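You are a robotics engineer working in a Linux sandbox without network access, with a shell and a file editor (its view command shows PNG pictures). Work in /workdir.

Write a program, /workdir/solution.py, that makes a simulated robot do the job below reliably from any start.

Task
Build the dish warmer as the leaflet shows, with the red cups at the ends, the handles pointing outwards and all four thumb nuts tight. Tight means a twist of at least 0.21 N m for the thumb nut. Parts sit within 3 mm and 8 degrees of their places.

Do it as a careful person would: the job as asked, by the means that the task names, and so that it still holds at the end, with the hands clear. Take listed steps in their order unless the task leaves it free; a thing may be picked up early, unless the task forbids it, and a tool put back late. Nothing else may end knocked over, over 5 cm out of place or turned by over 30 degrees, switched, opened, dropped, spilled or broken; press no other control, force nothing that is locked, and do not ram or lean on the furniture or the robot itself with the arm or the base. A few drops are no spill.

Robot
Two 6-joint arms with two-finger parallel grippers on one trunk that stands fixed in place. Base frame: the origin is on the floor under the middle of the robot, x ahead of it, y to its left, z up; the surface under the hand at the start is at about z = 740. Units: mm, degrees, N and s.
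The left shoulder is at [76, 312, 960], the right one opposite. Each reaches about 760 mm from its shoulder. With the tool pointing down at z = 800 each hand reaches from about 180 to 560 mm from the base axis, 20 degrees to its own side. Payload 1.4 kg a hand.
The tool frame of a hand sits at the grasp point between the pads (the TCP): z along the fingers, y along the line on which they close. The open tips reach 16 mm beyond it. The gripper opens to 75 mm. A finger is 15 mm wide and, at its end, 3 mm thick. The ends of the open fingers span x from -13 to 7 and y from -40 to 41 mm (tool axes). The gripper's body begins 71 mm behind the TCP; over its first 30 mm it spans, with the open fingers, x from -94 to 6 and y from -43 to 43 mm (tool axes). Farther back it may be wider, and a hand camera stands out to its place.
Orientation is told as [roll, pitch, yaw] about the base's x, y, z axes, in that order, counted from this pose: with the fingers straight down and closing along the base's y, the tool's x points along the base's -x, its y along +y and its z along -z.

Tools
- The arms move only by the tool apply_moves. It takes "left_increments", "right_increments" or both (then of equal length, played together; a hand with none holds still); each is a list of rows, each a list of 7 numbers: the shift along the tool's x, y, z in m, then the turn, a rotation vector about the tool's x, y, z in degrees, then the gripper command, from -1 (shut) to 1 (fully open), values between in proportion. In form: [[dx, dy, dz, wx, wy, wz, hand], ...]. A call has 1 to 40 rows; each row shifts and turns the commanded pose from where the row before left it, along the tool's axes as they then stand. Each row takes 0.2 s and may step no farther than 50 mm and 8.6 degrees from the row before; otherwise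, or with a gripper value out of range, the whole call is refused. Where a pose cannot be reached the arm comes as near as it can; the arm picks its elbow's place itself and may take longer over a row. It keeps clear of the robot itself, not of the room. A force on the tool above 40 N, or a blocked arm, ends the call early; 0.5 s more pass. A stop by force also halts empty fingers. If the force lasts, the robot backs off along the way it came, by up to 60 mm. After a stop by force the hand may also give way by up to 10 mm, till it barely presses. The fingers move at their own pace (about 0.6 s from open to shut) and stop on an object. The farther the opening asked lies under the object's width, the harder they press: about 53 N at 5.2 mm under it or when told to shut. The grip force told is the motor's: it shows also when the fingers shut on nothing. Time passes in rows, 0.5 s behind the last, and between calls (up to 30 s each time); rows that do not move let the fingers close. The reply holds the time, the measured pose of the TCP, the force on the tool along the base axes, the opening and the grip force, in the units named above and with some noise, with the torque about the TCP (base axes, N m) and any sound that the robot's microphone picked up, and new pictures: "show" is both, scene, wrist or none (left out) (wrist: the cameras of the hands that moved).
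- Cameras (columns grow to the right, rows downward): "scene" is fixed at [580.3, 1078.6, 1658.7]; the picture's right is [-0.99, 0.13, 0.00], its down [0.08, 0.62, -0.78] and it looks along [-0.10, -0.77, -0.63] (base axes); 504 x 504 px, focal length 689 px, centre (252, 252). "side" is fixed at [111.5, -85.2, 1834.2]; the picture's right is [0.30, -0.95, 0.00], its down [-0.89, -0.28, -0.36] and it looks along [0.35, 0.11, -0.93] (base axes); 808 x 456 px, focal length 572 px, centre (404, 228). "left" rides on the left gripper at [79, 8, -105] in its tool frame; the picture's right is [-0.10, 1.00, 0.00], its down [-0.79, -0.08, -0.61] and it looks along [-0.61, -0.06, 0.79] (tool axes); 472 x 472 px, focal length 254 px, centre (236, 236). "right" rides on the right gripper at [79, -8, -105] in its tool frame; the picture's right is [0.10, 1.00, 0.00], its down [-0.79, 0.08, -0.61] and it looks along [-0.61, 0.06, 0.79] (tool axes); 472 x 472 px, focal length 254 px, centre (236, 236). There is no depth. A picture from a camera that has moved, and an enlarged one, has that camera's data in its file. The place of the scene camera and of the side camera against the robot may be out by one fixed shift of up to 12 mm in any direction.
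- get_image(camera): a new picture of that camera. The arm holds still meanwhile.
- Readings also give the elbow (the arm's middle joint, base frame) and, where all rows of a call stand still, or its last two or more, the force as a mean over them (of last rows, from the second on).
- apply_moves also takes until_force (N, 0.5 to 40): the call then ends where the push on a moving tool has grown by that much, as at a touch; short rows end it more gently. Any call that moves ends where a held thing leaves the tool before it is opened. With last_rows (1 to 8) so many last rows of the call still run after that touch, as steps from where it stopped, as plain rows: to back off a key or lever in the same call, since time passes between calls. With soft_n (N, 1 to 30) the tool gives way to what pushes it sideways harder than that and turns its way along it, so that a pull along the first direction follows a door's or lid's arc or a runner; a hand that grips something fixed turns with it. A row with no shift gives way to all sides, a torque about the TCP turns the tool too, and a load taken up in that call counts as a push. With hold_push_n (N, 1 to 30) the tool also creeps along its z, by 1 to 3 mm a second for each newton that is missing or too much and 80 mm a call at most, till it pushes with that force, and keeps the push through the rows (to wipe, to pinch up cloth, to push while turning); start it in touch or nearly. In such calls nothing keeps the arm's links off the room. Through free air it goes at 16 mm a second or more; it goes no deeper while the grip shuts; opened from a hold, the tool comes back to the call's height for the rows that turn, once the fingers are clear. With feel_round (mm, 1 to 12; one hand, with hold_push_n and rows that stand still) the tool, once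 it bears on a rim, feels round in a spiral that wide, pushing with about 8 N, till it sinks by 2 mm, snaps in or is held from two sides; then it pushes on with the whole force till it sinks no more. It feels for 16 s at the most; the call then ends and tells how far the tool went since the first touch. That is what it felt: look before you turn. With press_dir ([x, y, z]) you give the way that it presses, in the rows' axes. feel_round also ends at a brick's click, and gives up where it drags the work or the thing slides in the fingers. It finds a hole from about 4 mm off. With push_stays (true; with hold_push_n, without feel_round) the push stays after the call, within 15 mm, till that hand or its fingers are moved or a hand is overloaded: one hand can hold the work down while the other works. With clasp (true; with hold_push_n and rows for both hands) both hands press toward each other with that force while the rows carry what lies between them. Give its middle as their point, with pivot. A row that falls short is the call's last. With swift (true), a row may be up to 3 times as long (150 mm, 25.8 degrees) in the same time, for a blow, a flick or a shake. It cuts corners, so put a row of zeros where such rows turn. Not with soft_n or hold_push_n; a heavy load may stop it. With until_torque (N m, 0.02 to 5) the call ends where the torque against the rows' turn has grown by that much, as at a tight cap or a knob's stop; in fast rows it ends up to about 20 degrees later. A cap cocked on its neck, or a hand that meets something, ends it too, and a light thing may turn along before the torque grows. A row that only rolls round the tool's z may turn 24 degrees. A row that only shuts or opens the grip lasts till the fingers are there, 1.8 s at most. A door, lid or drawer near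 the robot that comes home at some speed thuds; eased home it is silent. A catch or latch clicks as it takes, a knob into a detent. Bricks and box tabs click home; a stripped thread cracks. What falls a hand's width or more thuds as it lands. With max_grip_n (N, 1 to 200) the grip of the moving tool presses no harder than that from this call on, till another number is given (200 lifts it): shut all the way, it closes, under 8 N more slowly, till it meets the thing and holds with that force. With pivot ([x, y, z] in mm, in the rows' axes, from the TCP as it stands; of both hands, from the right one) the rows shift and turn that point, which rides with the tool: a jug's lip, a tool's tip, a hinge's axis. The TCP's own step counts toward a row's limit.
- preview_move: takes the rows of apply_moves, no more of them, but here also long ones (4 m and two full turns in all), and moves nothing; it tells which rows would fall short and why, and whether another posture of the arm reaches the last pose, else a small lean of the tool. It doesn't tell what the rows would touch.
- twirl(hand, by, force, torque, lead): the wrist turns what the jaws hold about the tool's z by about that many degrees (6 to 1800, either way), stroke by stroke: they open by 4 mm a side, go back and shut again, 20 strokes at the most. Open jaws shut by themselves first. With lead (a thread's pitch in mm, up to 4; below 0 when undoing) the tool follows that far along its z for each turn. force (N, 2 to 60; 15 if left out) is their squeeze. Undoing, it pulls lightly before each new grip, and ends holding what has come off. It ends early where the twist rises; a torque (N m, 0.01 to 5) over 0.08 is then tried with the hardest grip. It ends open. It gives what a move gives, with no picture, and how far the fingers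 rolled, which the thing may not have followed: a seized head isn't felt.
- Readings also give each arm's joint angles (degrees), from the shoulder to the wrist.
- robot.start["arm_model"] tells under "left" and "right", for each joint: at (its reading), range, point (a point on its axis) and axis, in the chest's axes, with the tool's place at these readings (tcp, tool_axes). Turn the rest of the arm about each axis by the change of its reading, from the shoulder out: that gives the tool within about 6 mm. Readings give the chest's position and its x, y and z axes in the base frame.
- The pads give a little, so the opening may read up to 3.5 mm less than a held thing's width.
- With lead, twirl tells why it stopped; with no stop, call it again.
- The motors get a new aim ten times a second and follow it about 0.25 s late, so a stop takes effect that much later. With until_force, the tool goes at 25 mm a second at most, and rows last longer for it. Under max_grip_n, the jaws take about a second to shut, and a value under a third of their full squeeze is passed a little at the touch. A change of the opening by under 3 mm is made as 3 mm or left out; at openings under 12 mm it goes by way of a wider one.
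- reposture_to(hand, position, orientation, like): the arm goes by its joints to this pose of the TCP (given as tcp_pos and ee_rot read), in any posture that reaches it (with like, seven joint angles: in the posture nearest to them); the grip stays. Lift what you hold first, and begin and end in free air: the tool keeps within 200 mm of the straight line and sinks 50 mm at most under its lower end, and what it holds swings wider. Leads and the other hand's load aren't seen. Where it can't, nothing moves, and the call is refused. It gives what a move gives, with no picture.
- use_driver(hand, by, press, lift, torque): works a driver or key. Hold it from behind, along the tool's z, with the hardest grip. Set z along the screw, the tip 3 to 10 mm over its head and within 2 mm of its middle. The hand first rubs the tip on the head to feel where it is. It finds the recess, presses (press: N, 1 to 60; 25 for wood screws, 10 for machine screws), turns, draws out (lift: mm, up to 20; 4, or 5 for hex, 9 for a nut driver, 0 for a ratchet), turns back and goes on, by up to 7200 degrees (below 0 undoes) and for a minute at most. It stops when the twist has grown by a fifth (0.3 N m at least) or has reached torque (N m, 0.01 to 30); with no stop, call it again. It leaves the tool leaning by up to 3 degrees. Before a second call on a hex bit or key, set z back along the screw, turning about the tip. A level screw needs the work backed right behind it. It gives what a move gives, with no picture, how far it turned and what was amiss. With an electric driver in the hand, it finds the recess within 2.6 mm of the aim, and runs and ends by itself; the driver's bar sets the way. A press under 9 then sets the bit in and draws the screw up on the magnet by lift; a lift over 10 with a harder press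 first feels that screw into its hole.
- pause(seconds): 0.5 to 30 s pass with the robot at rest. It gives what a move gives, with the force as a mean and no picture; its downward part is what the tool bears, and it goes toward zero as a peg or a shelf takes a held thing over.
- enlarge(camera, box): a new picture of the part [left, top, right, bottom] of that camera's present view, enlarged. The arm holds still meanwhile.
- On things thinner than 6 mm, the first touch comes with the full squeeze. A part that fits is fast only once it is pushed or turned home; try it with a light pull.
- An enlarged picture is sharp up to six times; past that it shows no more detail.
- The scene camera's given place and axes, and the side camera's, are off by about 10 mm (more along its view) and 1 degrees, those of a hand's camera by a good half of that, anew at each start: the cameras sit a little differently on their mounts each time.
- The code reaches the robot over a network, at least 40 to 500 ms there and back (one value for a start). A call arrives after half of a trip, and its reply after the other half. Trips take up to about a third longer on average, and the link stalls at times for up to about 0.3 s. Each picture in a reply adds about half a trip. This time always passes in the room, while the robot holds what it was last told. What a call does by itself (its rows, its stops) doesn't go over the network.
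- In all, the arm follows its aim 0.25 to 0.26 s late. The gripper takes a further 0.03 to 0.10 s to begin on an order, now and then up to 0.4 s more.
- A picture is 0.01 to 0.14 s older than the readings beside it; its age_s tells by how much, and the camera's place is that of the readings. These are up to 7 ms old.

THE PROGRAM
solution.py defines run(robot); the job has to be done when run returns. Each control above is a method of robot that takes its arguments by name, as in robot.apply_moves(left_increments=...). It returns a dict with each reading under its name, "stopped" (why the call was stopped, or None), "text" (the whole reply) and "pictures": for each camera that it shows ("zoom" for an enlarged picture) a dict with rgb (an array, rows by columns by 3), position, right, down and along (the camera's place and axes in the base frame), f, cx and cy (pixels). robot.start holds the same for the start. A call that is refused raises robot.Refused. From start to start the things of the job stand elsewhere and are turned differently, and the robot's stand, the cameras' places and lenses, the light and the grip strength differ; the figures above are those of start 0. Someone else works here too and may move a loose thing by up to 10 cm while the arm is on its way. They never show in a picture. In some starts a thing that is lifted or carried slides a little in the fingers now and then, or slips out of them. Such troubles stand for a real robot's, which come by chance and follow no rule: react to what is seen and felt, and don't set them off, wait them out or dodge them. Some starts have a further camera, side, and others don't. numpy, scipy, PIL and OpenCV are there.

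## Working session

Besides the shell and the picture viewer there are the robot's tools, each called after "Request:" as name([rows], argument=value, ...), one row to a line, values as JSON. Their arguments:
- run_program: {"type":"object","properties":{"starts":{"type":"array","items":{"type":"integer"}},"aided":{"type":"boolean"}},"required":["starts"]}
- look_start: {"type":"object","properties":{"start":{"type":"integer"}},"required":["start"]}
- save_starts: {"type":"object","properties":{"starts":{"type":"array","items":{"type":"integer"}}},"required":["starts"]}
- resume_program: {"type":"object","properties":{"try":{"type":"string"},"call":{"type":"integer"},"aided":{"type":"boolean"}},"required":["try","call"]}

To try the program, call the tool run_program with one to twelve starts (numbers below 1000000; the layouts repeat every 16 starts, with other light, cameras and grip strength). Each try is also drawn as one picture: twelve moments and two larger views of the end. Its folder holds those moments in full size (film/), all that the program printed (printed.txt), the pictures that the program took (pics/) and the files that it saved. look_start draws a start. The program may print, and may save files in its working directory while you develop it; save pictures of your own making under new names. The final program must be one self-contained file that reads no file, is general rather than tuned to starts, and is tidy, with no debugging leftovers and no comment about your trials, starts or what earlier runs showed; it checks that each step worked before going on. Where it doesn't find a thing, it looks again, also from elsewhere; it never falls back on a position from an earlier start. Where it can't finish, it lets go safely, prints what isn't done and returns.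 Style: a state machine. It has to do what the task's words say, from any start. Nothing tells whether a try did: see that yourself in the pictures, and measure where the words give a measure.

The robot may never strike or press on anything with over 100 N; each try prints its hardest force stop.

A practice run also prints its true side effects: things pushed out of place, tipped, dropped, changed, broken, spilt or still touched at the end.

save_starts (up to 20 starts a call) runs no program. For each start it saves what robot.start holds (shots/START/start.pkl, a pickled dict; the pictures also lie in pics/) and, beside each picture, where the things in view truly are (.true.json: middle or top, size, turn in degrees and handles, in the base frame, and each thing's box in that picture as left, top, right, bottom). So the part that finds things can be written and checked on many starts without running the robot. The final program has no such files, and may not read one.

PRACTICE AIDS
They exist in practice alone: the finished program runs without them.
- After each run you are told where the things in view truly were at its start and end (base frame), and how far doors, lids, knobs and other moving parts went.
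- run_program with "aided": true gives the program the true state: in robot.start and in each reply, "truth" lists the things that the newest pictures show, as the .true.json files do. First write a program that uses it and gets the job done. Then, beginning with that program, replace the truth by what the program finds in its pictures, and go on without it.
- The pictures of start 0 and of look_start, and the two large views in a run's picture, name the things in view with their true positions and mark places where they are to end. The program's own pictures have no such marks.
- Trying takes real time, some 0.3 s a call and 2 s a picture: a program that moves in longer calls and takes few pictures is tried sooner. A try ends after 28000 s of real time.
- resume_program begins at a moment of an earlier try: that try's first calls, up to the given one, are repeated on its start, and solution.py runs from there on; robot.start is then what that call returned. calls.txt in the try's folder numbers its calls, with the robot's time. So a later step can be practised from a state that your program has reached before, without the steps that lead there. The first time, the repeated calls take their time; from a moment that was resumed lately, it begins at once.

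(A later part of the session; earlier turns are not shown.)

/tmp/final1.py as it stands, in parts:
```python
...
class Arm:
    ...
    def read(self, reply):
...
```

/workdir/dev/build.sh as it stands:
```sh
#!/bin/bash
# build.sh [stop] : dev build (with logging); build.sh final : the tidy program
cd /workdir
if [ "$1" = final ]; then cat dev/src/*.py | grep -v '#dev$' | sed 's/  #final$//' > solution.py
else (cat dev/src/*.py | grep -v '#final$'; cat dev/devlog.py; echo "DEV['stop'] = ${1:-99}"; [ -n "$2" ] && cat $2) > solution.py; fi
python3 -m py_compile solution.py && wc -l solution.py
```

View /tmp/v.png

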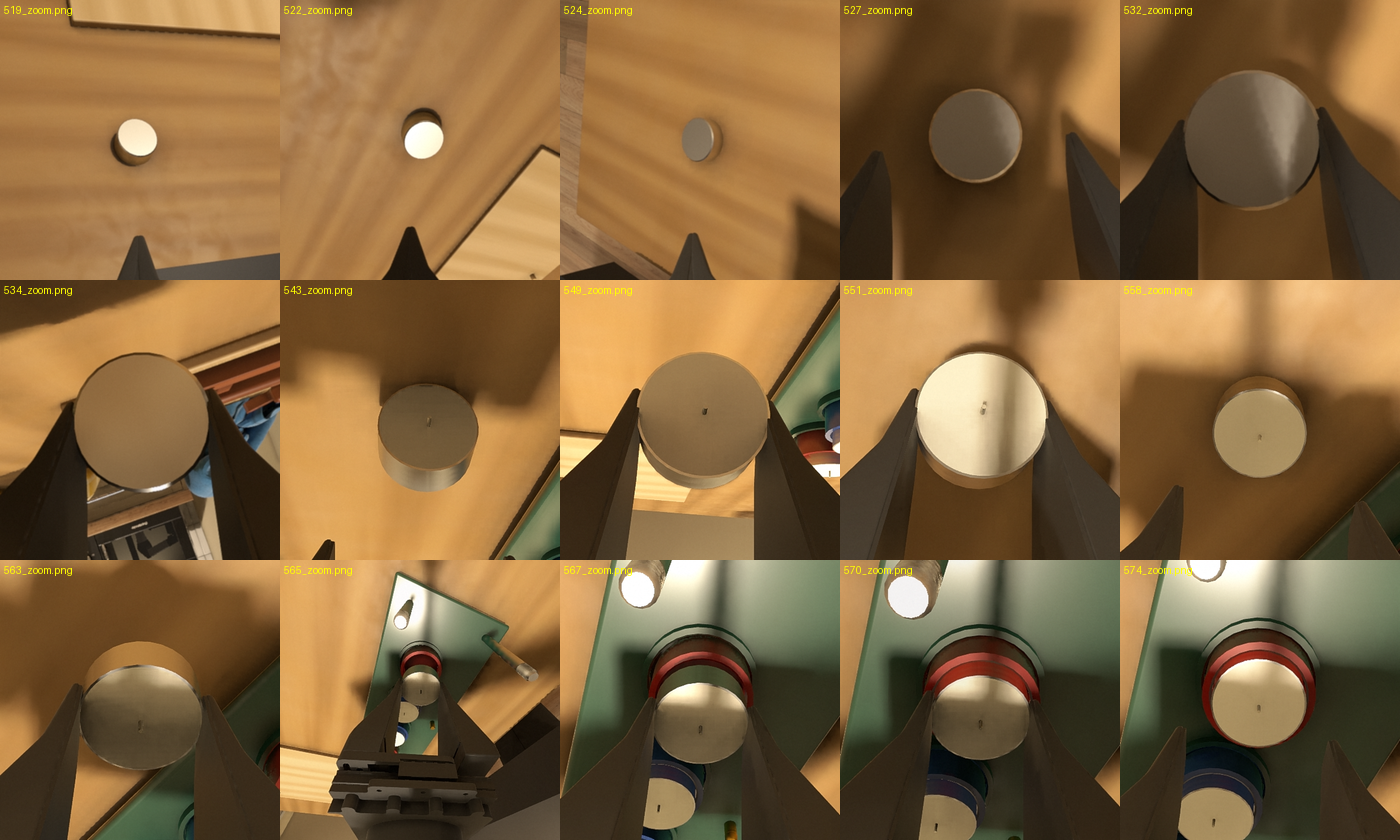

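```bash
cd /workdir && dev/build.sh final; python3 -m py_compile solution.py && awk 'length>110' solution.py | wc -l; grep -nE "#dev|#final|log\(|DEV|open\(|pickle|shot\(|checkpoint|trial|earlier run|truth" solution.py; python3 -m pyflakes solution.py 2>&1 | head; python3 - <<'EOF'
import ast,re
s=open('/workdir/solution.py').read(); t=ast.parse(s)
names=set()
for n in ast.walk(t):
    if isinstance(n,(ast.FunctionDef,ast.ClassDef)): names.add(n.name)
for n in t.body:
    if isinstance(n,ast.Assign):
        for x in ast.walk(n.targets[0]):
            if isinstance(x,ast.Name): names.add(x.id)
print('unused:',[n for n in names if len(re.findall(r'\b'+n+r'\b',s))<2])
EOF
cp solution.py /tmp/final2.py; rm -rf /tmp/src_final2; cp -r dev/src /tmp/src_final2; diff /tmp/final1.py solution.py | head -220
```

```text
2465 solution.py
0
448:# The range of each colour in log(red / green), log(blue / green) and log(green).
483:        logs = np.log(cv2.GaussianBlur(self.rgb, (0, 0), 0.8).astype(np.float32) + 4)
python3.13: No module named pyflakes
unused: ['run']
332c332
<     shape.circle(-7 * Z, 4.1, UNDER, UNDER)
---
>     shape.circle(-7 * Z, 4.1, UNDER, UNDER, weight=2)
424c424
<     balls = [(79, 0, -105, 20, 0), (40, 0, -122, 16, 0), (-44, 0, -125, 48, 0), (-44, 0, -170, 66, 0)]
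---
>     balls = [(85, 0, -113, 20, 0), (40, 0, -122, 16, 0), (-44, 0, -125, 48, 0), (-44, 0, -170, 66, 0)]
726,727c726
<          [UPRIGHT, (15, every(72)), (90, every(20))], 8, [Site(ORIGIN, Y, 47, 20)],
<          round=True, stands=(0, 35))
---
>          [UPRIGHT, (15, every(72)), (90, every(20))], 8, [Site(ORIGIN, Y, 47, 20)], round=True)
729,730c728,729
< LIGHT = Kind("tea light", round_shape(19, 16), "white", 4, [UPRIGHT, (20, every(72))], 8,
<              [Site(ORIGIN, Y, 38, 16)], round=True)
---
> LIGHT = Kind("tea light", round_shape(19, 16), "white", 4,
>              [UPRIGHT, (20, every(72)), (90, every(20, 180))], 8, [Site(ORIGIN, Y, 38, 16)], round=True)
740c739
< NUT = Kind("thumb nut", nut_shape(), "brass", 4, [UPRIGHT, (40, every(45))], 8,
---
> NUT = Kind("thumb nut", nut_shape(), "brass", 4, [UPRIGHT, (40, every(45)), (90, every(24))], 8,
744a744
> TWO_FACED = [RED_CUP, BLUE_CUP, NUT]    # from afar, these look much the same either way up
789a790
> ROUGH = spread(5, 3, 3, 3)            # between what was seen from afar and what is seen close by
818c819
<         """Whether it lies on its side, as it only does after a mishap."""
---
>         """Whether it lies on its side or upside down, as it only does after a mishap."""
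820a822,826
>     @property
>     def stands(self):
>         """The tilts at which it may be set down; a toppled thing is righted bit by bit."""
>         return self.kind.stands + ((30, 90, 180) if self.toppled else ())
> 
878a885,893
>     def turn_over(self, view, screens):
>         """Takes the thing to lie the other way up if a close view shows that clearly; says if so."""
>         own, other = (best_fit(view, self.kind.shape, frame, ROUGH, screens, 3)
>                       for frame in (self.frame, self.frame @ spin(180, Y)))
>         if other.support < 0.52 or other.support * other.evidence < 1.3 * own.support * own.evidence:
>             return False
>         self.frame, self.merit = other.frame, other.support
>         return True
> 
888a904,915
> def wick_belies(view, light, screens):
>     """Whether the wick, or the lack of one on a face in plain view, shows a tea light the other way up."""
>     slant = angle(light.frame[:3, 2], view.eye - light.frame[:3, 3])
>     face = light.frame if slant < 90 else light.frame @ spin(180, Y)
>     if 55 < slant < 125 or hidden(place(face, disc(14, 9, 12)), view.eye, screens).any():
>         return False
>     spots = place(face, np.concatenate([disc(radius, 9, 60) for radius in np.arange(0, 4.1, 0.3)]))
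>     size = int(2.5 * view.f / np.linalg.norm(spots[0] - view.eye)) * 2 + 1
>     marks = cv2.morphologyEx(view.tone.mean(2), cv2.MORPH_BLACKHAT, np.ones((size, size)))
>     return (sample(marks, view.project(spots)[None]).max() > 9) != (slant < 90)
> 
> 
969a997,1002
> def upside_down(views, kind, known):
>     """The things of a kind that the views show upside down, as far as the known ones leave any over."""
>     turned = replace(kind, rests=[(180, [0])], count=kind.count - sum(thing.kind is kind for thing in known))
>     return [replace(thing, kind=kind) for thing in identify(views, [turned], known)] if turned.count else []
> 
> 
1068a1102
>         self.ducks = False                    # whether it comes in low, to reach under something
1371a1406
> GRAZE = 4.0       # by how much they may push past something if there is no other way
1404c1439
< def backed_off(tools):
---
> def backed_off(arm, tools):
1406c1441
<     return shifted(tools, 22 * Z + 45 * unit(Z - tools[..., :3, 2]))
---
>     return shifted(tools, 22 * Z + 45 * unit((0 if arm.ducks else Z) - tools[..., :3, 2]))
1418c1453,1454
<         risk[able] += np.where(clear > 0, 0.3 * (np.exp(-np.maximum(clear, 0) / scale) - np.exp(-4)), np.inf)
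---
>         near = 0.3 * (np.exp(-np.maximum(clear, 0) / scale) - np.exp(-4))
>         risk[able] += np.select([clear > 0, clear > -GRAZE], [near, 2 - clear], np.inf)
1433c1469
<             raised = backed_off(tools[live]) if rise is None else shifted(tools[live], rise * Z)
---
>             raised = backed_off(arm, tools[live]) if rise is None else shifted(tools[live], rise * Z)
1477c1513
<         eyes = place(backed_off(tools[live]), arm.mount[:3, 3])
---
>         eyes = place(backed_off(arm, tools[live]), arm.mount[:3, 3])
1536c1572
< def stagings(kind, solids, near):
---
> def stagings(thing, solids, near):
1538,1540c1574,1576
<     spots = free_spots(kind, solids, near)
<     for tilt, spot in itertools.product(kind.stands, spots):
<         for turn in [0] if kind.round and not tilt else every(45):
---
>     kind = thing.kind
>     for tilt, spot in itertools.product(thing.stands, free_spots(kind, solids, near)):
>         for turn in [0] if kind.round and tilt in (0, 180) else every(45):
1554a1591
>     worst = max(things, key=lambda thing: thing.toppled)
1557c1594
<         for frame in stagings(seat.kind, solids, place(base.frame, seat.frame[:3, 3] * [1, 1, 0])):
---
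>         for frame in stagings(worst, solids, place(base.frame, seat.frame[:3, 3] * [1, 1, 0])):
1579c1616
<              for k, frame in enumerate(stagings(thing.kind, solids, thing.frame[:3, 3])) for arm in arms]
---
>              for k, frame in enumerate(stagings(thing, solids, thing.frame[:3, 3])) for arm in arms]
1586c1623
<     frames = np.concatenate([kind.alike(frame) for frame in stagings(kind, solids, arm.tool[:3, 3])])
---
>     frames = np.concatenate([kind.alike(frame) for frame in stagings(arm.load, solids, arm.tool[:3, 3])])
1710c1747
< ROUGH = spread(5, 3, 3, 3)         # between what was seen from afar and what is seen close by
---
> # By how much a thing's pose may change between two looks.
1790c1827
<         if -12 < height < 5:
---
>         if height < 5:
1887a1925,1926
>         for kind in TWO_FACED:
>             self.loose += upside_down(views, kind, [self.base, *self.seated(), *self.loose])
1971c2010,2012
<         if not np.isfinite(plan.risk):
---
>         if plan.risk > 2 + 3 * self.setbacks:
>             for arm in self.arms:
>                 arm.ducks = not arm.ducks
1982c2023
<             arm.mishaps = []
---
>             arm.mishaps, arm.ducks = [], False
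1997c2038,2045
<         found = seen.track(view, self.screens(thing), CREEP, MOVED, least=0.6)
---
>         found = seen.track(view, self.screens(thing), CREEP, MOVED, least=0.52 if thing.toppled else 0.6)
>         if thing.kind in TWO_FACED and seen.turn_over(view, self.screens(thing)):
>             thing.frame, thing.merit = seen.frame, seen.merit
>             self.settle(thing)
>             raise Setback(f"the {thing.kind.name} lies the other way up")
>         if found and thing.kind is LIGHT and wick_belies(view, seen, self.screens(thing)):
>             thing.frame = thing.frame @ spin(180, Y)
>             raise Setback("the tea light lies the other way up")
2013c2061
<                 self.go(arm, arm.joints_for(backed_off(tool)))
---
>                 self.go(arm, arm.joints_for(backed_off(arm, tool)))
2015c2063
<                 self.travel(arm, backed_off(tool))
---
>                 self.travel(arm, backed_off(arm, tool))
2053c2101
<         way = [shifted(arm.tool, rise * Z), shifted(backed_off(arm.tool), (rise - 22) * Z)]
---
>         way = [shifted(arm.tool, rise * Z), shifted(backed_off(arm, arm.tool), (rise - 22) * Z)]
2363c2411
<             way = [shifted(arm.tool, 25 * Z), shifted(backed_off(arm.tool), 15 * Z)]
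---
>             way = [shifted(arm.tool, 25 * Z), shifted(backed_off(arm, arm.tool), 15 * Z)]
```

Request:
run_program(starts=[172,173,174,175,176,177,178,179,180,181,182,183])

```text
start 172: the program ran to its end; ended at 1714 s after 944 calls; force stops 0; side effects: none; picture: runs/056_start172/film.png
truly, at the start (base frame, mm): warmer base middle [404.0, 38.0, 792.0], turned -17.0 degrees; top grid middle [653.0, 50.0, 746.0], turned -90.0 degrees; candle cup middle [373.0, 428.0, 750.0], turned -101.0 degrees; tea light middle [575.0, 530.0, 755.0], turned 180.0 degrees; candle cup middle [470.0, 536.0, 756.0], turned -97.0 degrees; tea light middle [536.0, 420.0, 756.0], turned -90.0 degrees; candle cup middle [395.0, 324.0, 750.0], turned 162.0 degrees; tea light middle [537.0, 318.0, 756.0], turned 40.0 degrees; candle cup middle [464.0, 350.0, 758.0], turned -90.0 degrees; tea light middle [736.0, 375.0, 748.0], turned -117.0 degrees; china pillar middle [582.0, 477.0, 775.0], turned -29.0 degrees; china pillar middle [593.0, 420.0, 775.0], turned -90.0 degrees; china pillar middle [639.0, 269.0, 767.0], turned -132.0 degrees; china pillar middle [554.0, 232.0, 767.0], turned 7.0 degrees; wooden handle middle [558.0, -185.0, 756.0], turned -90.0 degrees; wooden handle middle [558.0, -278.0, 756.0], turned -90.0 degrees
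truly, at the end (base frame, mm): warmer base middle [340.0, -6.0, 792.0], turned 90.0 degrees; top grid middle [340.0, -6.0, 815.0], turned -90.0 degrees; candle cup middle [328.0, 83.0, 764.0], turned -166.0 degrees; tea light middle [328.0, 24.0, 774.0], turned 50.0 degrees; candle cup middle [329.0, 24.0, 764.0], turned -115.0 degrees; tea light middle [327.0, -37.0, 774.0], turned -153.0 degrees; candle cup middle [328.0, -37.0, 764.0], turned 161.0 degrees; tea light middle [327.0, -97.0, 774.0], turned -178.0 degrees; candle cup middle [327.0, -97.0, 764.0], turned 35.0 degrees; tea light middle [328.0, 84.0, 774.0], turned -76.0 degrees; china pillar middle [296.0, 139.0, 781.0], turned 23.0 degrees; china pillar middle [384.0, -151.0, 781.0], turned -145.0 degrees; china pillar middle [386.0, 138.0, 781.0], turned 129.0 degrees; china pillar middle [294.0, -151.0, 781.0], turned -64.0 degrees; wooden handle middle [340.0, -171.0, 829.0], turned -91.0 degrees; wooden handle middle [341.0, 159.0, 829.0], turned 90.0 degrees
Setback: the red cup is not where it was
Setback: the thumb nut has slipped out of the hand
The dish warmer is built, and its four nuts are tight.

start 173: the program ran to its end; ended at 1867 s after 1000 calls; force stops 0; side effects: none; picture: runs/056_start173/film.png
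truly, at the start (base frame, mm): warmer base middle [474.0, -11.0, 792.0], turned -90.0 degrees; top grid middle [651.0, -10.0, 746.0], turned -92.0 degrees; candle cup middle [380.0, 360.0, 750.0], turned -56.0 degrees; tea light middle [536.0, 440.0, 756.0], turned -90.0 degrees; candle cup middle [424.0, 463.0, 756.0], turned 20.0 degrees; tea light middle [536.0, 370.0, 756.0], turned -90.0 degrees; candle cup middle [464.0, 230.0, 758.0], turned -90.0 degrees; tea light middle [508.0, 309.0, 756.0], turned -167.0 degrees; candle cup middle [399.0, 265.0, 750.0], turned -2.0 degrees; tea light middle [536.0, 230.0, 756.0], turned -90.0 degrees; china pillar middle [594.0, 412.0, 775.0], turned -89.0 degrees; china pillar middle [466.0, 388.0, 775.0], turned -165.0 degrees; china pillar middle [667.0, 287.0, 749.0], turned 87.0 degrees; china pillar middle [609.0, 206.0, 775.0], turned -160.0 degrees; wooden handle middle [558.0, -236.0, 756.0], turned -90.0 degrees; wooden handle middle [558.0, -329.0, 756.0], turned -90.0 degrees
truly, at the end (base frame, mm): warmer base middle [354.0, -3.0, 792.0], turned -90.0 degrees; top grid middle [353.0, -3.0, 815.0], turned -90.0 degrees; candle cup middle [365.0, 88.0, 764.0], turned -13.0 degrees; tea light middle [366.0, -94.0, 774.0], turned -161.0 degrees; candle cup middle [367.0, -33.0, 764.0], turned -6.0 degrees; tea light middle [367.0, -33.0, 774.0], turned -140.0 degrees; candle cup middle [365.0, 28.0, 764.0], turned 66.0 degrees; tea light middle [366.0, 88.0, 774.0], turned 170.0 degrees; candle cup middle [366.0, -93.0, 764.0], turned 4.0 degrees; tea light middle [365.0, 27.0, 774.0], turned 33.0 degrees; china pillar middle [309.0, 143.0, 781.0], turned 137.0 degrees; china pillar middle [399.0,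 142.0, 781.0], turned 151.0 degrees; china pillar middle [309.0, -147.0, 781.0], turned -48.0 degrees; china pillar middle [398.0, -147.0, 781.0], turned 157.0 degrees; wooden handle middle [353.0, 162.0, 829.0], turned 90.0 degrees; wooden handle middle [354.0, -167.0, 829.0], turned -90.0 degrees
Setback: the red cup has slipped out of the hand
Setback: the blue cup has slipped out of the hand
Setback: the blue cup is not where it was
The dish warmer is built, and its four nuts are tight.

start 174: the program ran to its end; ended at 1980 s after 894 calls; force stops 0; side effects: none; picture: runs/056_start174/film.png
truly, at the start (base frame, mm): warmer base middle [469.0, -46.0, 792.0], turned -86.0 degrees; top grid middle [640.0, -56.0, 746.0], turned -85.0 degrees; candle cup middle [367.0, 295.0, 750.0], turned 32.0 degrees; tea light middle [530.0, 431.0, 754.0], turned 152.0 degrees; candle cup middle [423.0, 390.0, 756.0], turned 70.0 degrees; tea light middle [550.0, 327.0, 756.0], turned 97.0 degrees; candle cup middle [393.0, 198.0, 750.0], turned -57.0 degrees; tea light middle [536.0, 250.0, 756.0], turned -90.0 degrees; candle cup middle [464.0, 250.0, 758.0], turned -90.0 degrees; tea light middle [560.0, 191.0, 756.0], turned -38.0 degrees; china pillar middle [593.0, 390.0, 775.0], turned -90.0 degrees; china pillar middle [616.0, 342.0, 775.0], turned 173.0 degrees; china pillar middle [637.0, 195.0, 767.0], turned 115.0 degrees; china pillar middle [616.0, 154.0, 775.0], turned -137.0 degrees; wooden handle middle [563.0, -284.0, 756.0], turned -91.0 degrees; wooden handle middle [561.0, -377.0, 756.0], turned -91.0 degrees
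truly, at the end (base frame, mm): warmer base middle [351.0, -3.0, 792.0], turned -89.0 degrees; top grid middle [350.0, -3.0, 815.0], turned -89.0 degrees; candle cup middle [364.0, -93.0, 764.0], turned 49.0 degrees; tea light middle [365.0, -94.0, 774.0], turned -68.0 degrees; candle cup middle [362.0, 26.0, 764.0], turned -73.0 degrees; tea light middle [362.0, 26.0, 774.0], turned -114.0 degrees; candle cup middle [363.0, -33.0, 764.0], turned 100.0 degrees; tea light middle [360.0, 87.0, 774.0], turned -106.0 degrees; candle cup middle [360.0, 88.0, 764.0], turned -110.0 degrees; tea light middle [362.0, -34.0, 774.0], turned -70.0 degrees; china pillar middle [392.0, 142.0, 781.0], turned 170.0 degrees; china pillar middle [398.0, -147.0, 781.0], turned 116.0 degrees; china pillar middle [309.0, -149.0, 781.0], turned 58.0 degrees; china pillar middle [303.0, 142.0, 781.0], turned 113.0 degrees; wooden handle middle [355.0, -168.0, 829.0], turned -89.0 degrees; wooden handle middle [347.0, 162.0, 829.0], turned 91.0 degrees
Setback: the red cup is not where it was
The dish warmer is built, and its four nuts are tight.

start 175: the program ran to its end; ended at 2109 s after 991 calls; force stops 0; side effects: none; picture: runs/056_start175/film.png
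truly, at the start (base frame, mm): warmer base middle [491.0, -52.0, 792.0], turned -88.0 degrees; top grid middle [647.0, -48.0, 746.0], turned -92.0 degrees; candle cup middle [464.0, 320.0, 758.0], turned -90.0 degrees; tea light middle [530.0, 433.0, 754.0], turned 75.0 degrees; candle cup middle [442.0, 434.0, 756.0], turned -152.0 degrees; tea light middle [561.0, 332.0, 756.0], turned 47.0 degrees; candle cup middle [396.0, 167.0, 750.0], turned -125.0 degrees; tea light middle [536.0, 250.0, 756.0], turned -90.0 degrees; candle cup middle [393.0, 249.0, 750.0], turned -108.0 degrees; tea light middle [536.0, 194.0, 756.0], turned -4.0 degrees; china pillar middle [664.0, 343.0, 749.0], turned -95.0 degrees; china pillar middle [527.0, 383.0, 775.0], turned 3.0 degrees; china pillar middle [645.0, 273.0, 767.0], turned 58.0 degrees; china pillar middle [642.0, 169.0, 767.0], turned -138.0 degrees; wooden handle middle [599.0, -267.0, 756.0], turned 88.0 degrees; wooden handle middle [601.0, -387.0, 756.0], turned 82.0 degrees
truly, at the end (base frame, mm): warmer base middle [339.0, 14.0, 792.0], turned -89.0 degrees; top grid middle [339.0, 13.0, 815.0], turned -89.0 degrees; candle cup middle [349.0, 105.0, 764.0], turned 69.0 degrees; tea light middle [354.0, -76.0, 774.0], turned -19.0 degrees; candle cup middle [352.0, -15.0, 764.0], turned 138.0 degrees; tea light middle [352.0, -15.0, 774.0], turned 146.0 degrees; candle cup middle [351.0, 44.0, 764.0], turned 89.0 degrees; tea light middle [348.0, 105.0, 774.0], turned -107.0 degrees; candle cup middle [354.0, -76.0, 764.0], turned -97.0 degrees; tea light middle [351.0, 44.0, 774.0], turned 171.0 degrees; china pillar middle [298.0, -132.0, 781.0], turned 21.0 degrees; china pillar middle [381.0,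 160.0, 781.0], turned 3.0 degrees; china pillar middle [290.0, 158.0, 781.0], turned 120.0 degrees; china pillar middle [388.0, -129.0, 781.0], turned -177.0 degrees; wooden handle middle [344.0, -151.0, 829.0], turned -89.0 degrees; wooden handle middle [335.0, 179.0, 829.0], turned 91.0 degrees
The dish warmer is built, and its four nuts are tight.

start 176: the program ran to its end; ended at 1794 s after 950 calls; force stops 0; side effects: none; picture: runs/056_start176/film.png
truly, at the start (base frame, mm): warmer base middle [407.0, 44.0, 792.0], turned -9.0 degrees; top grid middle [653.0, 0.0, 746.0], turned -90.0 degrees; candle cup middle [464.0, 370.0, 758.0], turned -90.0 degrees; tea light middle [536.0, 440.0, 756.0], turned -90.0 degrees; candle cup middle [464.0, 440.0, 758.0], turned -90.0 degrees; tea light middle [569.0, 370.0, 756.0], turned -145.0 degrees; candle cup middle [415.0, 232.0, 754.0], turned -157.0 degrees; tea light middle [574.0, 285.0, 756.0], turned 91.0 degrees; candle cup middle [386.0, 304.0, 750.0], turned -173.0 degrees; tea light middle [536.0, 230.0, 756.0], turned -90.0 degrees; china pillar middle [584.0, 468.0, 775.0], turned -62.0 degrees; china pillar middle [663.0, 387.0, 749.0], turned -93.0 degrees; china pillar middle [644.0, 345.0, 767.0], turned 155.0 degrees; china pillar middle [656.0, 210.0, 749.0], turned -88.0 degrees; wooden handle middle [547.0, -238.0, 756.0], turned -88.0 degrees; wooden handle middle [561.0, -345.0, 756.0], turned 73.0 degrees
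truly, at the end (base frame, mm): warmer base middle [355.0, -5.0, 792.0], turned 90.0 degrees; top grid middle [355.0, -4.0, 815.0], turned -90.0 degrees; candle cup middle [343.0, 85.0, 764.0], turned -119.0 degrees; tea light middle [345.0, -36.0, 774.0], turned -158.0 degrees; candle cup middle [343.0, 25.0, 764.0], turned 29.0 degrees; tea light middle [342.0, 85.0, 774.0], turned -111.0 degrees; candle cup middle [344.0, -36.0, 764.0], turned -125.0 degrees; tea light middle [343.0, 24.0, 774.0], turned -115.0 degrees; candle cup middle [343.0, -95.0, 764.0], turned -160.0 degrees; tea light middle [343.0, -95.0, 774.0], turned 75.0 degrees; china pillar middle [311.0, -150.0, 781.0], turned -148.0 degrees; china pillar middle [399.0, 140.0, 781.0], turned 50.0 degrees; china pillar middle [401.0, -150.0, 781.0], turned 107.0 degrees; china pillar middle [310.0, 140.0, 781.0], turned 36.0 degrees; wooden handle middle [357.0, -170.0, 829.0], turned -90.0 degrees; wooden handle middle [354.0, 160.0, 829.0], turned 90.0 degrees
The dish warmer is built, and its four nuts are tight.

start 177: the program ran to its end; ended at 1728 s after 905 calls; force stops 0; side effects: none; picture: runs/056_start177/film.png
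truly, at the start (base frame, mm): warmer base middle [498.0, -50.0, 792.0], turned -90.0 degrees; top grid middle [637.0, -71.0, 746.0], turned -91.0 degrees; candle cup middle [365.0, 329.0, 750.0], turned -114.0 degrees; tea light middle [536.0, 390.0, 756.0], turned -90.0 degrees; candle cup middle [447.0, 405.0, 758.0], turned -127.0 degrees; tea light middle [532.0, 333.0, 756.0], turned -167.0 degrees; candle cup middle [387.0, 163.0, 750.0], turned 140.0 degrees; tea light middle [536.0, 250.0, 756.0], turned -90.0 degrees; candle cup middle [446.0, 253.0, 758.0], turned -149.0 degrees; tea light middle [536.0, 180.0, 756.0], turned -90.0 degrees; china pillar middle [627.0, 435.0, 767.0], turned -24.0 degrees; china pillar middle [667.0, 356.0, 749.0], turned 97.0 degrees; china pillar middle [642.0, 143.0, 767.0], turned -110.0 degrees; china pillar middle [606.0, 214.0, 775.0], turned 4.0 degrees; wooden handle middle [558.0, -285.0, 756.0], turned -90.0 degrees; wooden handle middle [626.0, -447.0, 756.0], turned 92.0 degrees
truly, at the end (base frame, mm): warmer base middle [345.0, -36.0, 792.0], turned -89.0 degrees; top grid middle [345.0, -37.0, 815.0], turned -89.0 degrees; candle cup middle [358.0, -126.0, 764.0], turned -119.0 degrees; tea light middle [359.0, -67.0, 774.0], turned -150.0 degrees; candle cup middle [357.0, -6.0, 764.0], turned 171.0 degrees; tea light middle [356.0, 55.0, 774.0], turned 167.0 degrees; candle cup middle [358.0, -67.0, 764.0], turned -75.0 degrees; tea light middle [356.0, -7.0, 774.0], turned -126.0 degrees; candle cup middle [356.0, 55.0, 764.0], turned 178.0 degrees; tea light middle [358.0, -126.0, 774.0], turned -139.0 degrees; china pillar middle [298.0, 108.0, 781.0], turned -153.0 degrees; china pillar middle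 [303.0, -182.0, 781.0], turned 151.0 degrees; china pillar middle [392.0, -181.0, 781.0], turned -128.0 degrees; china pillar middle [387.0, 110.0, 781.0], turned 60.0 degrees; wooden handle middle [348.0, -201.0, 829.0], turned -89.0 degrees; wooden handle middle [342.0, 129.0, 829.0], turned 91.0 degrees
Setback: the red cup is not where it was
The dish warmer is built, and its four nuts are tight.

start 178: the program ran to its end; ended at 2008 s after 937 calls; force stops 0; side effects: none; picture: runs/056_start178/film.png
truly, at the start (base frame, mm): warmer base middle [498.0, -50.0, 792.0], turned -90.0 degrees; top grid middle [660.0, -39.0, 746.0], turned -90.0 degrees; candle cup middle [464.0, 320.0, 758.0], turned -90.0 degrees; tea light middle [536.0, 390.0, 756.0], turned -90.0 degrees; candle cup middle [457.0, 403.0, 758.0], turned 139.0 degrees; tea light middle [536.0, 320.0, 756.0], turned -90.0 degrees; candle cup middle [403.0, 162.0, 750.0], turned 108.0 degrees; tea light middle [536.0, 250.0, 756.0], turned -90.0 degrees; candle cup middle [401.0, 239.0, 750.0], turned 177.0 degrees; tea light middle [541.0, 156.0, 756.0], turned 37.0 degrees; china pillar middle [592.0, 418.0, 775.0], turned 82.0 degrees; china pillar middle [580.0, 338.0, 775.0], turned 17.0 degrees; china pillar middle [596.0, 164.0, 775.0], turned -63.0 degrees; china pillar middle [600.0, 214.0, 775.0], turned 24.0 degrees; wooden handle middle [558.0, -285.0, 756.0], turned -90.0 degrees; wooden handle middle [617.0, -428.0, 756.0], turned -157.0 degrees
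truly, at the end (base frame, mm): warmer base middle [356.0, -57.0, 792.0], turned -93.0 degrees; top grid middle [356.0, -57.0, 815.0], turned -93.0 degrees; candle cup middle [374.0, 33.0, 764.0], turned 38.0 degrees; tea light middle [372.0, -28.0, 774.0], turned 17.0 degrees; candle cup middle [367.0, -86.0, 764.0], turned 66.0 degrees; tea light middle [363.0, -147.0, 774.0], turned -162.0 degrees; candle cup middle [371.0, -28.0, 764.0], turned -58.0 degrees; tea light middle [374.0, 33.0, 774.0], turned -113.0 degrees; candle cup middle [363.0, -147.0, 764.0], turned 87.0 degrees; tea light middle [367.0, -86.0, 774.0], turned -11.0 degrees; china pillar middle [319.0, 91.0, 781.0], turned -61.0 degrees; china pillar middle [409.0, 86.0, 781.0], turned -13.0 degrees; china pillar middle [304.0, -199.0, 781.0], turned -123.0 degrees; china pillar middle [393.0, -204.0, 781.0], turned -27.0 degrees; wooden handle middle [347.0, -221.0, 829.0], turned -93.0 degrees; wooden handle middle [366.0, 108.0, 829.0], turned 87.0 degrees
The dish warmer is built, and its four nuts are tight.

start 179: the program ran to its end; ended at 1751 s after 922 calls; force stops 0; side effects: none; picture: runs/056_start179/film.png
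truly, at the start (base frame, mm): warmer base middle [462.0, 48.0, 792.0], turned -106.0 degrees; top grid middle [656.0, 67.0, 746.0], turned -88.0 degrees; candle cup middle [364.0, 343.0, 750.0], turned 104.0 degrees; tea light middle [527.0, 522.0, 756.0], turned -84.0 degrees; candle cup middle [464.0, 490.0, 758.0], turned -90.0 degrees; tea light middle [536.0, 420.0, 756.0], turned -90.0 degrees; candle cup middle [436.0, 285.0, 758.0], turned -88.0 degrees; tea light middle [536.0, 350.0, 756.0], turned -90.0 degrees; candle cup middle [464.0, 350.0, 758.0], turned -90.0 degrees; tea light middle [644.0, 370.0, 748.0], turned 81.0 degrees; china pillar middle [632.0, 532.0, 767.0], turned 92.0 degrees; china pillar middle [602.0, 455.0, 775.0], turned 103.0 degrees; china pillar middle [642.0, 280.0, 767.0], turned 85.0 degrees; china pillar middle [596.0, 374.0, 775.0], turned 115.0 degrees; wooden handle middle [558.0, -186.0, 756.0], turned -90.0 degrees; wooden handle middle [558.0, -279.0, 756.0], turned -90.0 degrees
truly, at the end (base frame, mm): warmer base middle [337.0, -1.0, 792.0], turned -90.0 degrees; top grid middle [337.0, -1.0, 815.0], turned -90.0 degrees; candle cup middle [350.0, 88.0, 764.0], turned -28.0 degrees; tea light middle [349.0, -32.0, 774.0], turned 55.0 degrees; candle cup middle [349.0, -32.0, 764.0], turned -161.0 degrees; tea light middle [350.0, 29.0, 774.0], turned 30.0 degrees; candle cup middle [350.0, 29.0, 764.0], turned -126.0 degrees; tea light middle [351.0, 89.0, 774.0], turned 43.0 degrees; candle cup middle [350.0, -92.0, 764.0], turned -161.0 degrees; tea light middle [351.0, -92.0, 774.0], turned 16.0 degrees; china pillar middle [292.0, -146.0, 781.0], turned -4.0 degrees; china pillar middle [292.0, 144.0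, 781.0], turned -18.0 degrees; china pillar middle [382.0, -146.0, 781.0], turned 43.0 degrees; china pillar middle [382.0, 144.0, 781.0], turned 11.0 degrees; wooden handle middle [337.0, 164.0, 829.0], turned 90.0 degrees; wooden handle middle [337.0, -166.0, 829.0], turned -90.0 degrees
Setback: the fingers have missed the tea light
The dish warmer is built, and its four nuts are tight.

start 180: the program ran to its end; ended at 1815 s after 853 calls; force stops 0; side effects: none; picture: runs/056_start180/film.png
truly, at the start (base frame, mm): warmer base middle [460.0, -144.0, 792.0], turned -96.0 degrees; top grid middle [647.0, -166.0, 746.0], turned -89.0 degrees; candle cup middle [425.0, 219.0, 756.0], turned -122.0 degrees; tea light middle [536.0, 290.0, 756.0], turned -90.0 degrees; candle cup middle [464.0, 290.0, 758.0], turned -90.0 degrees; tea light middle [619.0, 202.0, 756.0], turned -136.0 degrees; candle cup middle [464.0, 80.0, 758.0], turned -90.0 degrees; tea light middle [545.0, 192.0, 756.0], turned -149.0 degrees; candle cup middle [464.0, 150.0, 758.0], turned -90.0 degrees; tea light middle [536.0, 80.0, 756.0], turned -90.0 degrees; china pillar middle [593.0, 290.0, 775.0], turned -90.0 degrees; china pillar middle [658.0, 324.0, 749.0], turned 90.0 degrees; china pillar middle [622.0, 144.0, 775.0], turned -172.0 degrees; china pillar middle [618.0, 46.0, 775.0], turned 146.0 degrees; wooden handle middle [558.0, -385.0, 756.0], turned -90.0 degrees; wooden handle middle [616.0, -515.0, 756.0], turned 125.0 degrees
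truly, at the end (base frame, mm): warmer base middle [339.0, -7.0, 792.0], turned -90.0 degrees; top grid middle [339.0, -7.0, 815.0], turned -90.0 degrees; candle cup middle [351.0, -97.0, 764.0], turned -64.0 degrees; tea light middle [351.0, 23.0, 774.0], turned -126.0 degrees; candle cup middle [352.0, 23.0, 764.0], turned -132.0 degrees; tea light middle [350.0, -97.0, 774.0], turned 179.0 degrees; candle cup middle [352.0, -37.0, 764.0], turned 139.0 degrees; tea light middle [352.0, 83.0, 774.0], turned -12.0 degrees; candle cup middle [351.0, 82.0, 764.0], turned -92.0 degrees; tea light middle [352.0, -36.0, 774.0], turned 35.0 degrees; china pillar middle [383.0, 138.0, 781.0], turned 164.0 degrees; china pillar middle [385.0, -153.0, 781.0], turned 169.0 degrees; china pillar middle [294.0, 138.0, 781.0], turned 84.0 degrees; china pillar middle [294.0, -152.0, 781.0], turned 106.0 degrees; wooden handle middle [340.0, -172.0, 829.0], turned -90.0 degrees; wooden handle middle [338.0, 157.0, 829.0], turned 90.0 degrees
Setback: the blue cup is not where it was
The dish warmer is built, and its four nuts are tight.

start 181: the program ran to its end; ended at 1942 s after 933 calls; force stops 0; side effects: none; picture: runs/056_start181/film.png
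truly, at the start (base frame, mm): warmer base middle [452.0, 79.0, 792.0], turned -3.0 degrees; top grid middle [703.0, 0.0, 746.0], turned -90.0 degrees; candle cup middle [514.0, 370.0, 758.0], turned -90.0 degrees; tea light middle [586.0, 440.0, 756.0], turned -90.0 degrees; candle cup middle [514.0, 440.0, 758.0], turned -90.0 degrees; tea light middle [586.0, 370.0, 756.0], turned -90.0 degrees; candle cup middle [514.0, 230.0, 758.0], turned -90.0 degrees; tea light middle [586.0, 300.0, 756.0], turned -90.0 degrees; candle cup middle [514.0, 300.0, 758.0], turned -90.0 degrees; tea light middle [586.0, 230.0, 756.0], turned -90.0 degrees; china pillar middle [668.0, 519.0, 749.0], turned -6.0 degrees; china pillar middle [636.0, 382.0, 775.0], turned -51.0 degrees; china pillar middle [661.0, 322.0, 775.0], turned 100.0 degrees; china pillar middle [636.0, 183.0, 767.0], turned 160.0 degrees; wooden handle middle [594.0, -235.0, 756.0], turned -86.0 degrees; wooden handle middle [679.0, -368.0, 755.0], turned -28.0 degrees
truly, at the end (base frame, mm): warmer base middle [348.0, 4.0, 792.0], turned 92.0 degrees; top grid middle [348.0, 4.0, 815.0], turned -88.0 degrees; candle cup middle [340.0, -86.0, 764.0], turned 62.0 degrees; tea light middle [333.0, 93.0, 774.0], turned -68.0 degrees; candle cup middle [335.0, 33.0, 764.0], turned 55.0 degrees; tea light middle [334.0, 33.0, 774.0], turned -80.0 degrees; candle cup middle [337.0, -27.0, 764.0], turned 60.0 degrees; tea light middle [340.0, -86.0, 774.0], turned -145.0 degrees; candle cup middle [332.0, 94.0, 764.0], turned 62.0 degrees; tea light middle [336.0, -27.0, 774.0], turned -119.0 degrees; china pillar middle [389.0, 151.0, 781.0], turned -113.0 degrees; china pillar middle [398.0, -140.0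, 781.0], turned -88.0 degrees; china pillar middle [298.0, 148.0, 781.0], turned 136.0 degrees; china pillar middle [308.0, -143.0, 781.0], turned 108.0 degrees; wooden handle middle [342.0, 169.0, 829.0], turned 92.0 degrees; wooden handle middle [354.0, -161.0, 829.0], turned -88.0 degrees
The dish warmer is built, and its four nuts are tight.

start 182: the program ran to its end; ended at 1838 s after 967 calls; force stops 0; side effects: none; picture: runs/056_start182/film.png
truly, at the start (base frame, mm): warmer base middle [478.0, -53.0, 792.0], turned -91.0 degrees; top grid middle [643.0, -57.0, 746.0], turned -93.0 degrees; candle cup middle [377.0, 237.0, 750.0], turned -60.0 degrees; tea light middle [504.0, 392.0, 756.0], turned 102.0 degrees; candle cup middle [429.0, 433.0, 756.0], turned 134.0 degrees; tea light middle [536.0, 320.0, 756.0], turned -90.0 degrees; candle cup middle [449.0, 189.0, 758.0], turned 1.0 degrees; tea light middle [536.0, 250.0, 756.0], turned -90.0 degrees; candle cup middle [464.0, 250.0, 758.0], turned -90.0 degrees; tea light middle [536.0, 180.0, 756.0], turned -90.0 degrees; china pillar middle [556.0, 459.0, 749.0], turned 23.0 degrees; china pillar middle [657.0, 324.0, 749.0], turned -89.0 degrees; china pillar middle [574.0, 105.0, 749.0], turned -4.0 degrees; china pillar middle [644.0, 227.0, 767.0], turned -2.0 degrees; wooden handle middle [556.0, -286.0, 756.0], turned -93.0 degrees; wooden handle middle [550.0, -379.0, 756.0], turned -93.0 degrees
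truly, at the end (base frame, mm): warmer base middle [337.0, -12.0, 792.0], turned -92.0 degrees; top grid middle [336.0, -13.0, 815.0], turned -93.0 degrees; candle cup middle [352.0, 78.0, 764.0], turned -165.0 degrees; tea light middle [351.0, 78.0, 774.0], turned 58.0 degrees; candle cup middle [348.0, -42.0, 764.0], turned 55.0 degrees; tea light middle [349.0, 18.0, 774.0], turned 49.0 degrees; candle cup middle [350.0, 18.0, 764.0], turned 157.0 degrees; tea light middle [349.0, -42.0, 774.0], turned -141.0 degrees; candle cup middle [344.0, -103.0, 764.0], turned -89.0 degrees; tea light middle [344.0, -104.0, 774.0], turned 68.0 degrees; china pillar middle [285.0, -155.0, 781.0], turned 179.0 degrees; china pillar middle [298.0, 135.0, 781.0], turned 33.0 degrees; china pillar middle [375.0, -159.0, 781.0], turned 29.0 degrees; china pillar middle [388.0, 131.0, 781.0], turned -95.0 degrees; wooden handle middle [330.0, -177.0, 829.0], turned -92.0 degrees; wooden handle middle [344.0, 153.0, 829.0], turned 87.0 degrees
Setback: an arm has not got where it was sent
Setback: the tea light is not where it was
The dish warmer is built, and its four nuts are tight.

start 183: the program ran to its end; ended at 1818 s after 897 calls; force stops 0; side effects: none; picture: runs/056_start183/film.png
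truly, at the start (base frame, mm): warmer base middle [497.0, -152.0, 792.0], turned -89.0 degrees; top grid middle [653.0, -150.0, 746.0], turned -90.0 degrees; candle cup middle [372.0, 207.0, 750.0], turned -34.0 degrees; tea light middle [536.0, 290.0, 756.0], turned -90.0 degrees; candle cup middle [455.0, 337.0, 755.0], turned -174.0 degrees; tea light middle [473.0, 273.0, 756.0], turned 89.0 degrees; candle cup middle [387.0, 102.0, 750.0], turned 170.0 degrees; tea light middle [536.0, 150.0, 756.0], turned -90.0 degrees; candle cup middle [459.0, 132.0, 758.0], turned -33.0 degrees; tea light middle [543.0, 83.0, 756.0], turned 152.0 degrees; china pillar middle [579.0, 260.0, 775.0], turned 172.0 degrees; china pillar middle [516.0, 202.0, 775.0], turned 109.0 degrees; china pillar middle [654.0, 195.0, 767.0], turned 45.0 degrees; china pillar middle [643.0, 114.0, 767.0], turned 26.0 degrees; wooden handle middle [558.0, -386.0, 756.0], turned -90.0 degrees; wooden handle middle [633.0, -530.0, 755.0], turned 16.0 degrees
truly, at the end (base frame, mm): warmer base middle [343.0, 2.0, 792.0], turned -90.0 degrees; top grid middle [343.0, 2.0, 815.0], turned -90.0 degrees; candle cup middle [355.0, -89.0, 764.0], turned -51.0 degrees; tea light middle [356.0, 32.0, 774.0], turned -132.0 degrees; candle cup middle [356.0, -29.0, 764.0], turned 149.0 degrees; tea light middle [356.0, 92.0, 774.0], turned -121.0 degrees; candle cup middle [356.0, 31.0, 764.0], turned 55.0 degrees; tea light middle [356.0, -29.0, 774.0], turned 87.0 degrees; candle cup middle [356.0, 92.0, 764.0], turned 127.0 degrees; tea light middle [354.0, -90.0, 774.0], turned 121.0 degrees; china pillar middle [298.0, 147.0, 781.0], turned -124.0 degrees; china pillar middle [388.0,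 147.0, 781.0], turned -66.0 degrees; china pillar middle [387.0, -143.0, 781.0], turned 9.0 degrees; china pillar middle [298.0, -143.0, 781.0], turned -37.0 degrees; wooden handle middle [344.0, -163.0, 829.0], turned -90.0 degrees; wooden handle middle [344.0, 167.0, 829.0], turned 90.0 degrees
Setback: the fingers have missed the blue cup
The dish warmer is built, and its four nuts are tight.
```

```bash
cd /workdir; ls runs/056_start172 runs/056_start172/film; ls dev; head -c 1500 runs/056_start172/text.txt 2>/dev/null; tail -5 runs/056_start172/calls.txt
```

```text
runs/056_start172:
calls.txt
film
film.png
pics
printed.txt
solution.py

runs/056_start172/film:
00_0s.png
01_40s.png
02_96s.png
03_174s.png
04_273s.png
05_389s.png
06_605s.png
07_835s.png
08_1029s.png
09_1215s.png
10_1499s.png
11_1714s.png
audit.py
build.sh
data.py
devlog.py
dg.sh
dims.py
dry.py
ed.py
exp_head.py
fing.py
fing2.py
fits.py
geo.py
kin0.py
kinds.py
l.sh
lib0.py
load.py
moves.py
p.sh
resume.txt
sheet.py
show.py
src
st.py
stat.py
t_board.py
t_body.py
t_body2.py
t_body3.py
t_body4.py
t_find.py
t_flip.py
t_flip2.py
t_mc.py
t_nut.py
t_plan.py
t_sv.py
t_sv2.py
t_under.py
t_under2.py
t_upset.py
t_way.py
t_wheel.py
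t_wick.py
t_wick2.py
t_wick3.py
t_wick4.py
upset.py
util.py
x1.py
x2.py
x3.py
x4.py
x5.py
x6.py
x7.py
zoom.py
940 1707.0 s apply_moves
941 1707.8 s apply_moves
942 1708.9 s apply_moves
943 1710.7 s apply_moves
944 1714.2 s apply_moves
```

View /workdir/runs/056_start172/film.png

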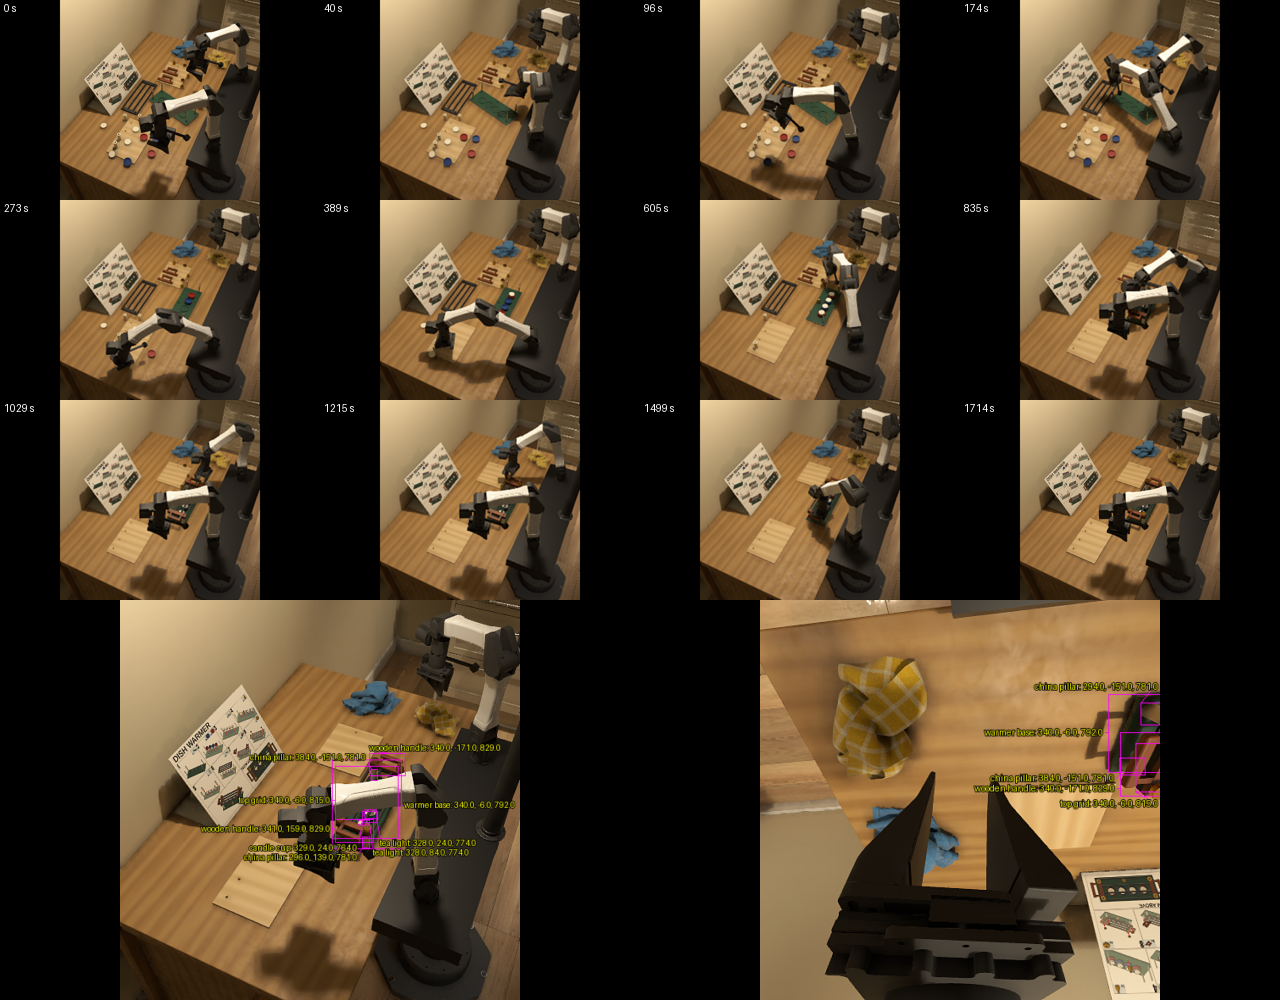

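```bash
cd /workdir && cat dev/audit.py | head -40; cat runs/056_start172/pics/$(ls runs/056_start172/pics | grep json | sort -n | tail -1); echo; python3 - <<'EOF'
import glob,json,os
for run in ['056_start172']:
    fs=sorted(glob.glob(f'/workdir/runs/{run}/pics/*.json'),key=lambda f:int(os.path.basename(f).split('_')[0]))
    for f in fs[-130:]:
        j=json.load(open(f)); 
        k={a:b for a,b in j.items()}
        ff=k.get('f') or k.get('focal')
        if ff and ff<330: print(os.path.basename(f), round(ff), [round(x) for x in k['position']])
EOF
```

```text
_choose = Job.choose
def _audit(self):
    if not self.todo and not DEV.get('audited'):
        DEV['audited'] = True
        for seat in [s for s in self.filled if s.kind is NUT]:
            nut = Thing(NUT, self.base.frame @ seat.frame, ROUGH)
            arm = self.arms[0 if nut.frame[1, 3] > 0 else 1]; arm.jaws = 46
            self.travel(arm, shifted(arm.tool_at(arc_over(arm, nut.frame[:3, 3])[0]), 30 * Z))
            self.see_nut(arm, nut)
            self.rig.glide({arm: [arm.tool_at(arc_over(arm, nut.frame[:3, 3])[0])]}, 8)
            self.wind_back(arm, nut); self.grip_nut(arm, 200); out = []
            for k in range(5):
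                before = arm.joints[5]; self.stroke(arm, nut.frame[:3, 3], 2, 2); out.append('%.1f:%.2f' % (arm.joints[5] - before, arm.twist))
                if arm.twist > 0.36: break
            log('AUDIT', *out)
            self.rig.jaws({arm: 46}, relax=True); self.rig.glide({arm: [shifted(arm.tool, 40 * Z)]})
    return _choose(self)
Job.choose = _audit
{"position": [375.6, 54.8, 964.4], "right": [-0.9977, 0.0356, -0.058], "down": [-0.005, 0.8118, 0.5839], "along": [0.0679, 0.5829, -0.8098], "f": 768.9, "cx": 258.7, "cy": 290.5, "age_s": 0.048}
425_zoom.json 254 [226, 30, 980]
448_zoom.json 254 [425, 256, 967]
469_zoom.json 313 [514, 204, 876]
470_zoom.json 317 [507, -107, 858]
484_left.json 254 [407, 196, 873]
491_zoom.json 322 [419, 194, 903]
499_zoom.json 254 [231, 141, 970]
500_zoom.json 254 [231, -168, 969]
502_zoom.json 280 [232, 145, 955]
503_zoom.json 293 [233, -165, 954]
505_zoom.json 286 [232, 146, 938]
506_zoom.json 298 [232, -163, 937]
508_zoom.json 294 [232, 146, 920]
509_zoom.json 308 [233, -164, 919]
515_zoom.json 254 [232, 146, 969]
519_zoom.json 320 [518, -147, 884]
526_zoom.json 254 [386, 34, 936]
528_zoom.json 262 [386, 33, 922]
530_zoom.json 262 [385, 34, 922]
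532_zoom.json 262 [385, 34, 920]
534_zoom.json 265 [384, 34, 914]
536_zoom.json 272 [383, 36, 903]
539_zoom.json 273 [382, 36, 898]
541_zoom.json 279 [382, 35, 890]
556_zoom.json 254 [235, -205, 973]
558_zoom.json 289 [234, -208, 955]
560_zoom.json 297 [236, -210, 938]
562_zoom.json 304 [236, -208, 923]
595_zoom.json 254 [342, -219, 987]
696_zoom.json 254 [433, -219, 986]
802_zoom.json 254 [284, 133, 1024]
907_zoom.json 254 [393, 103, 1018]
```

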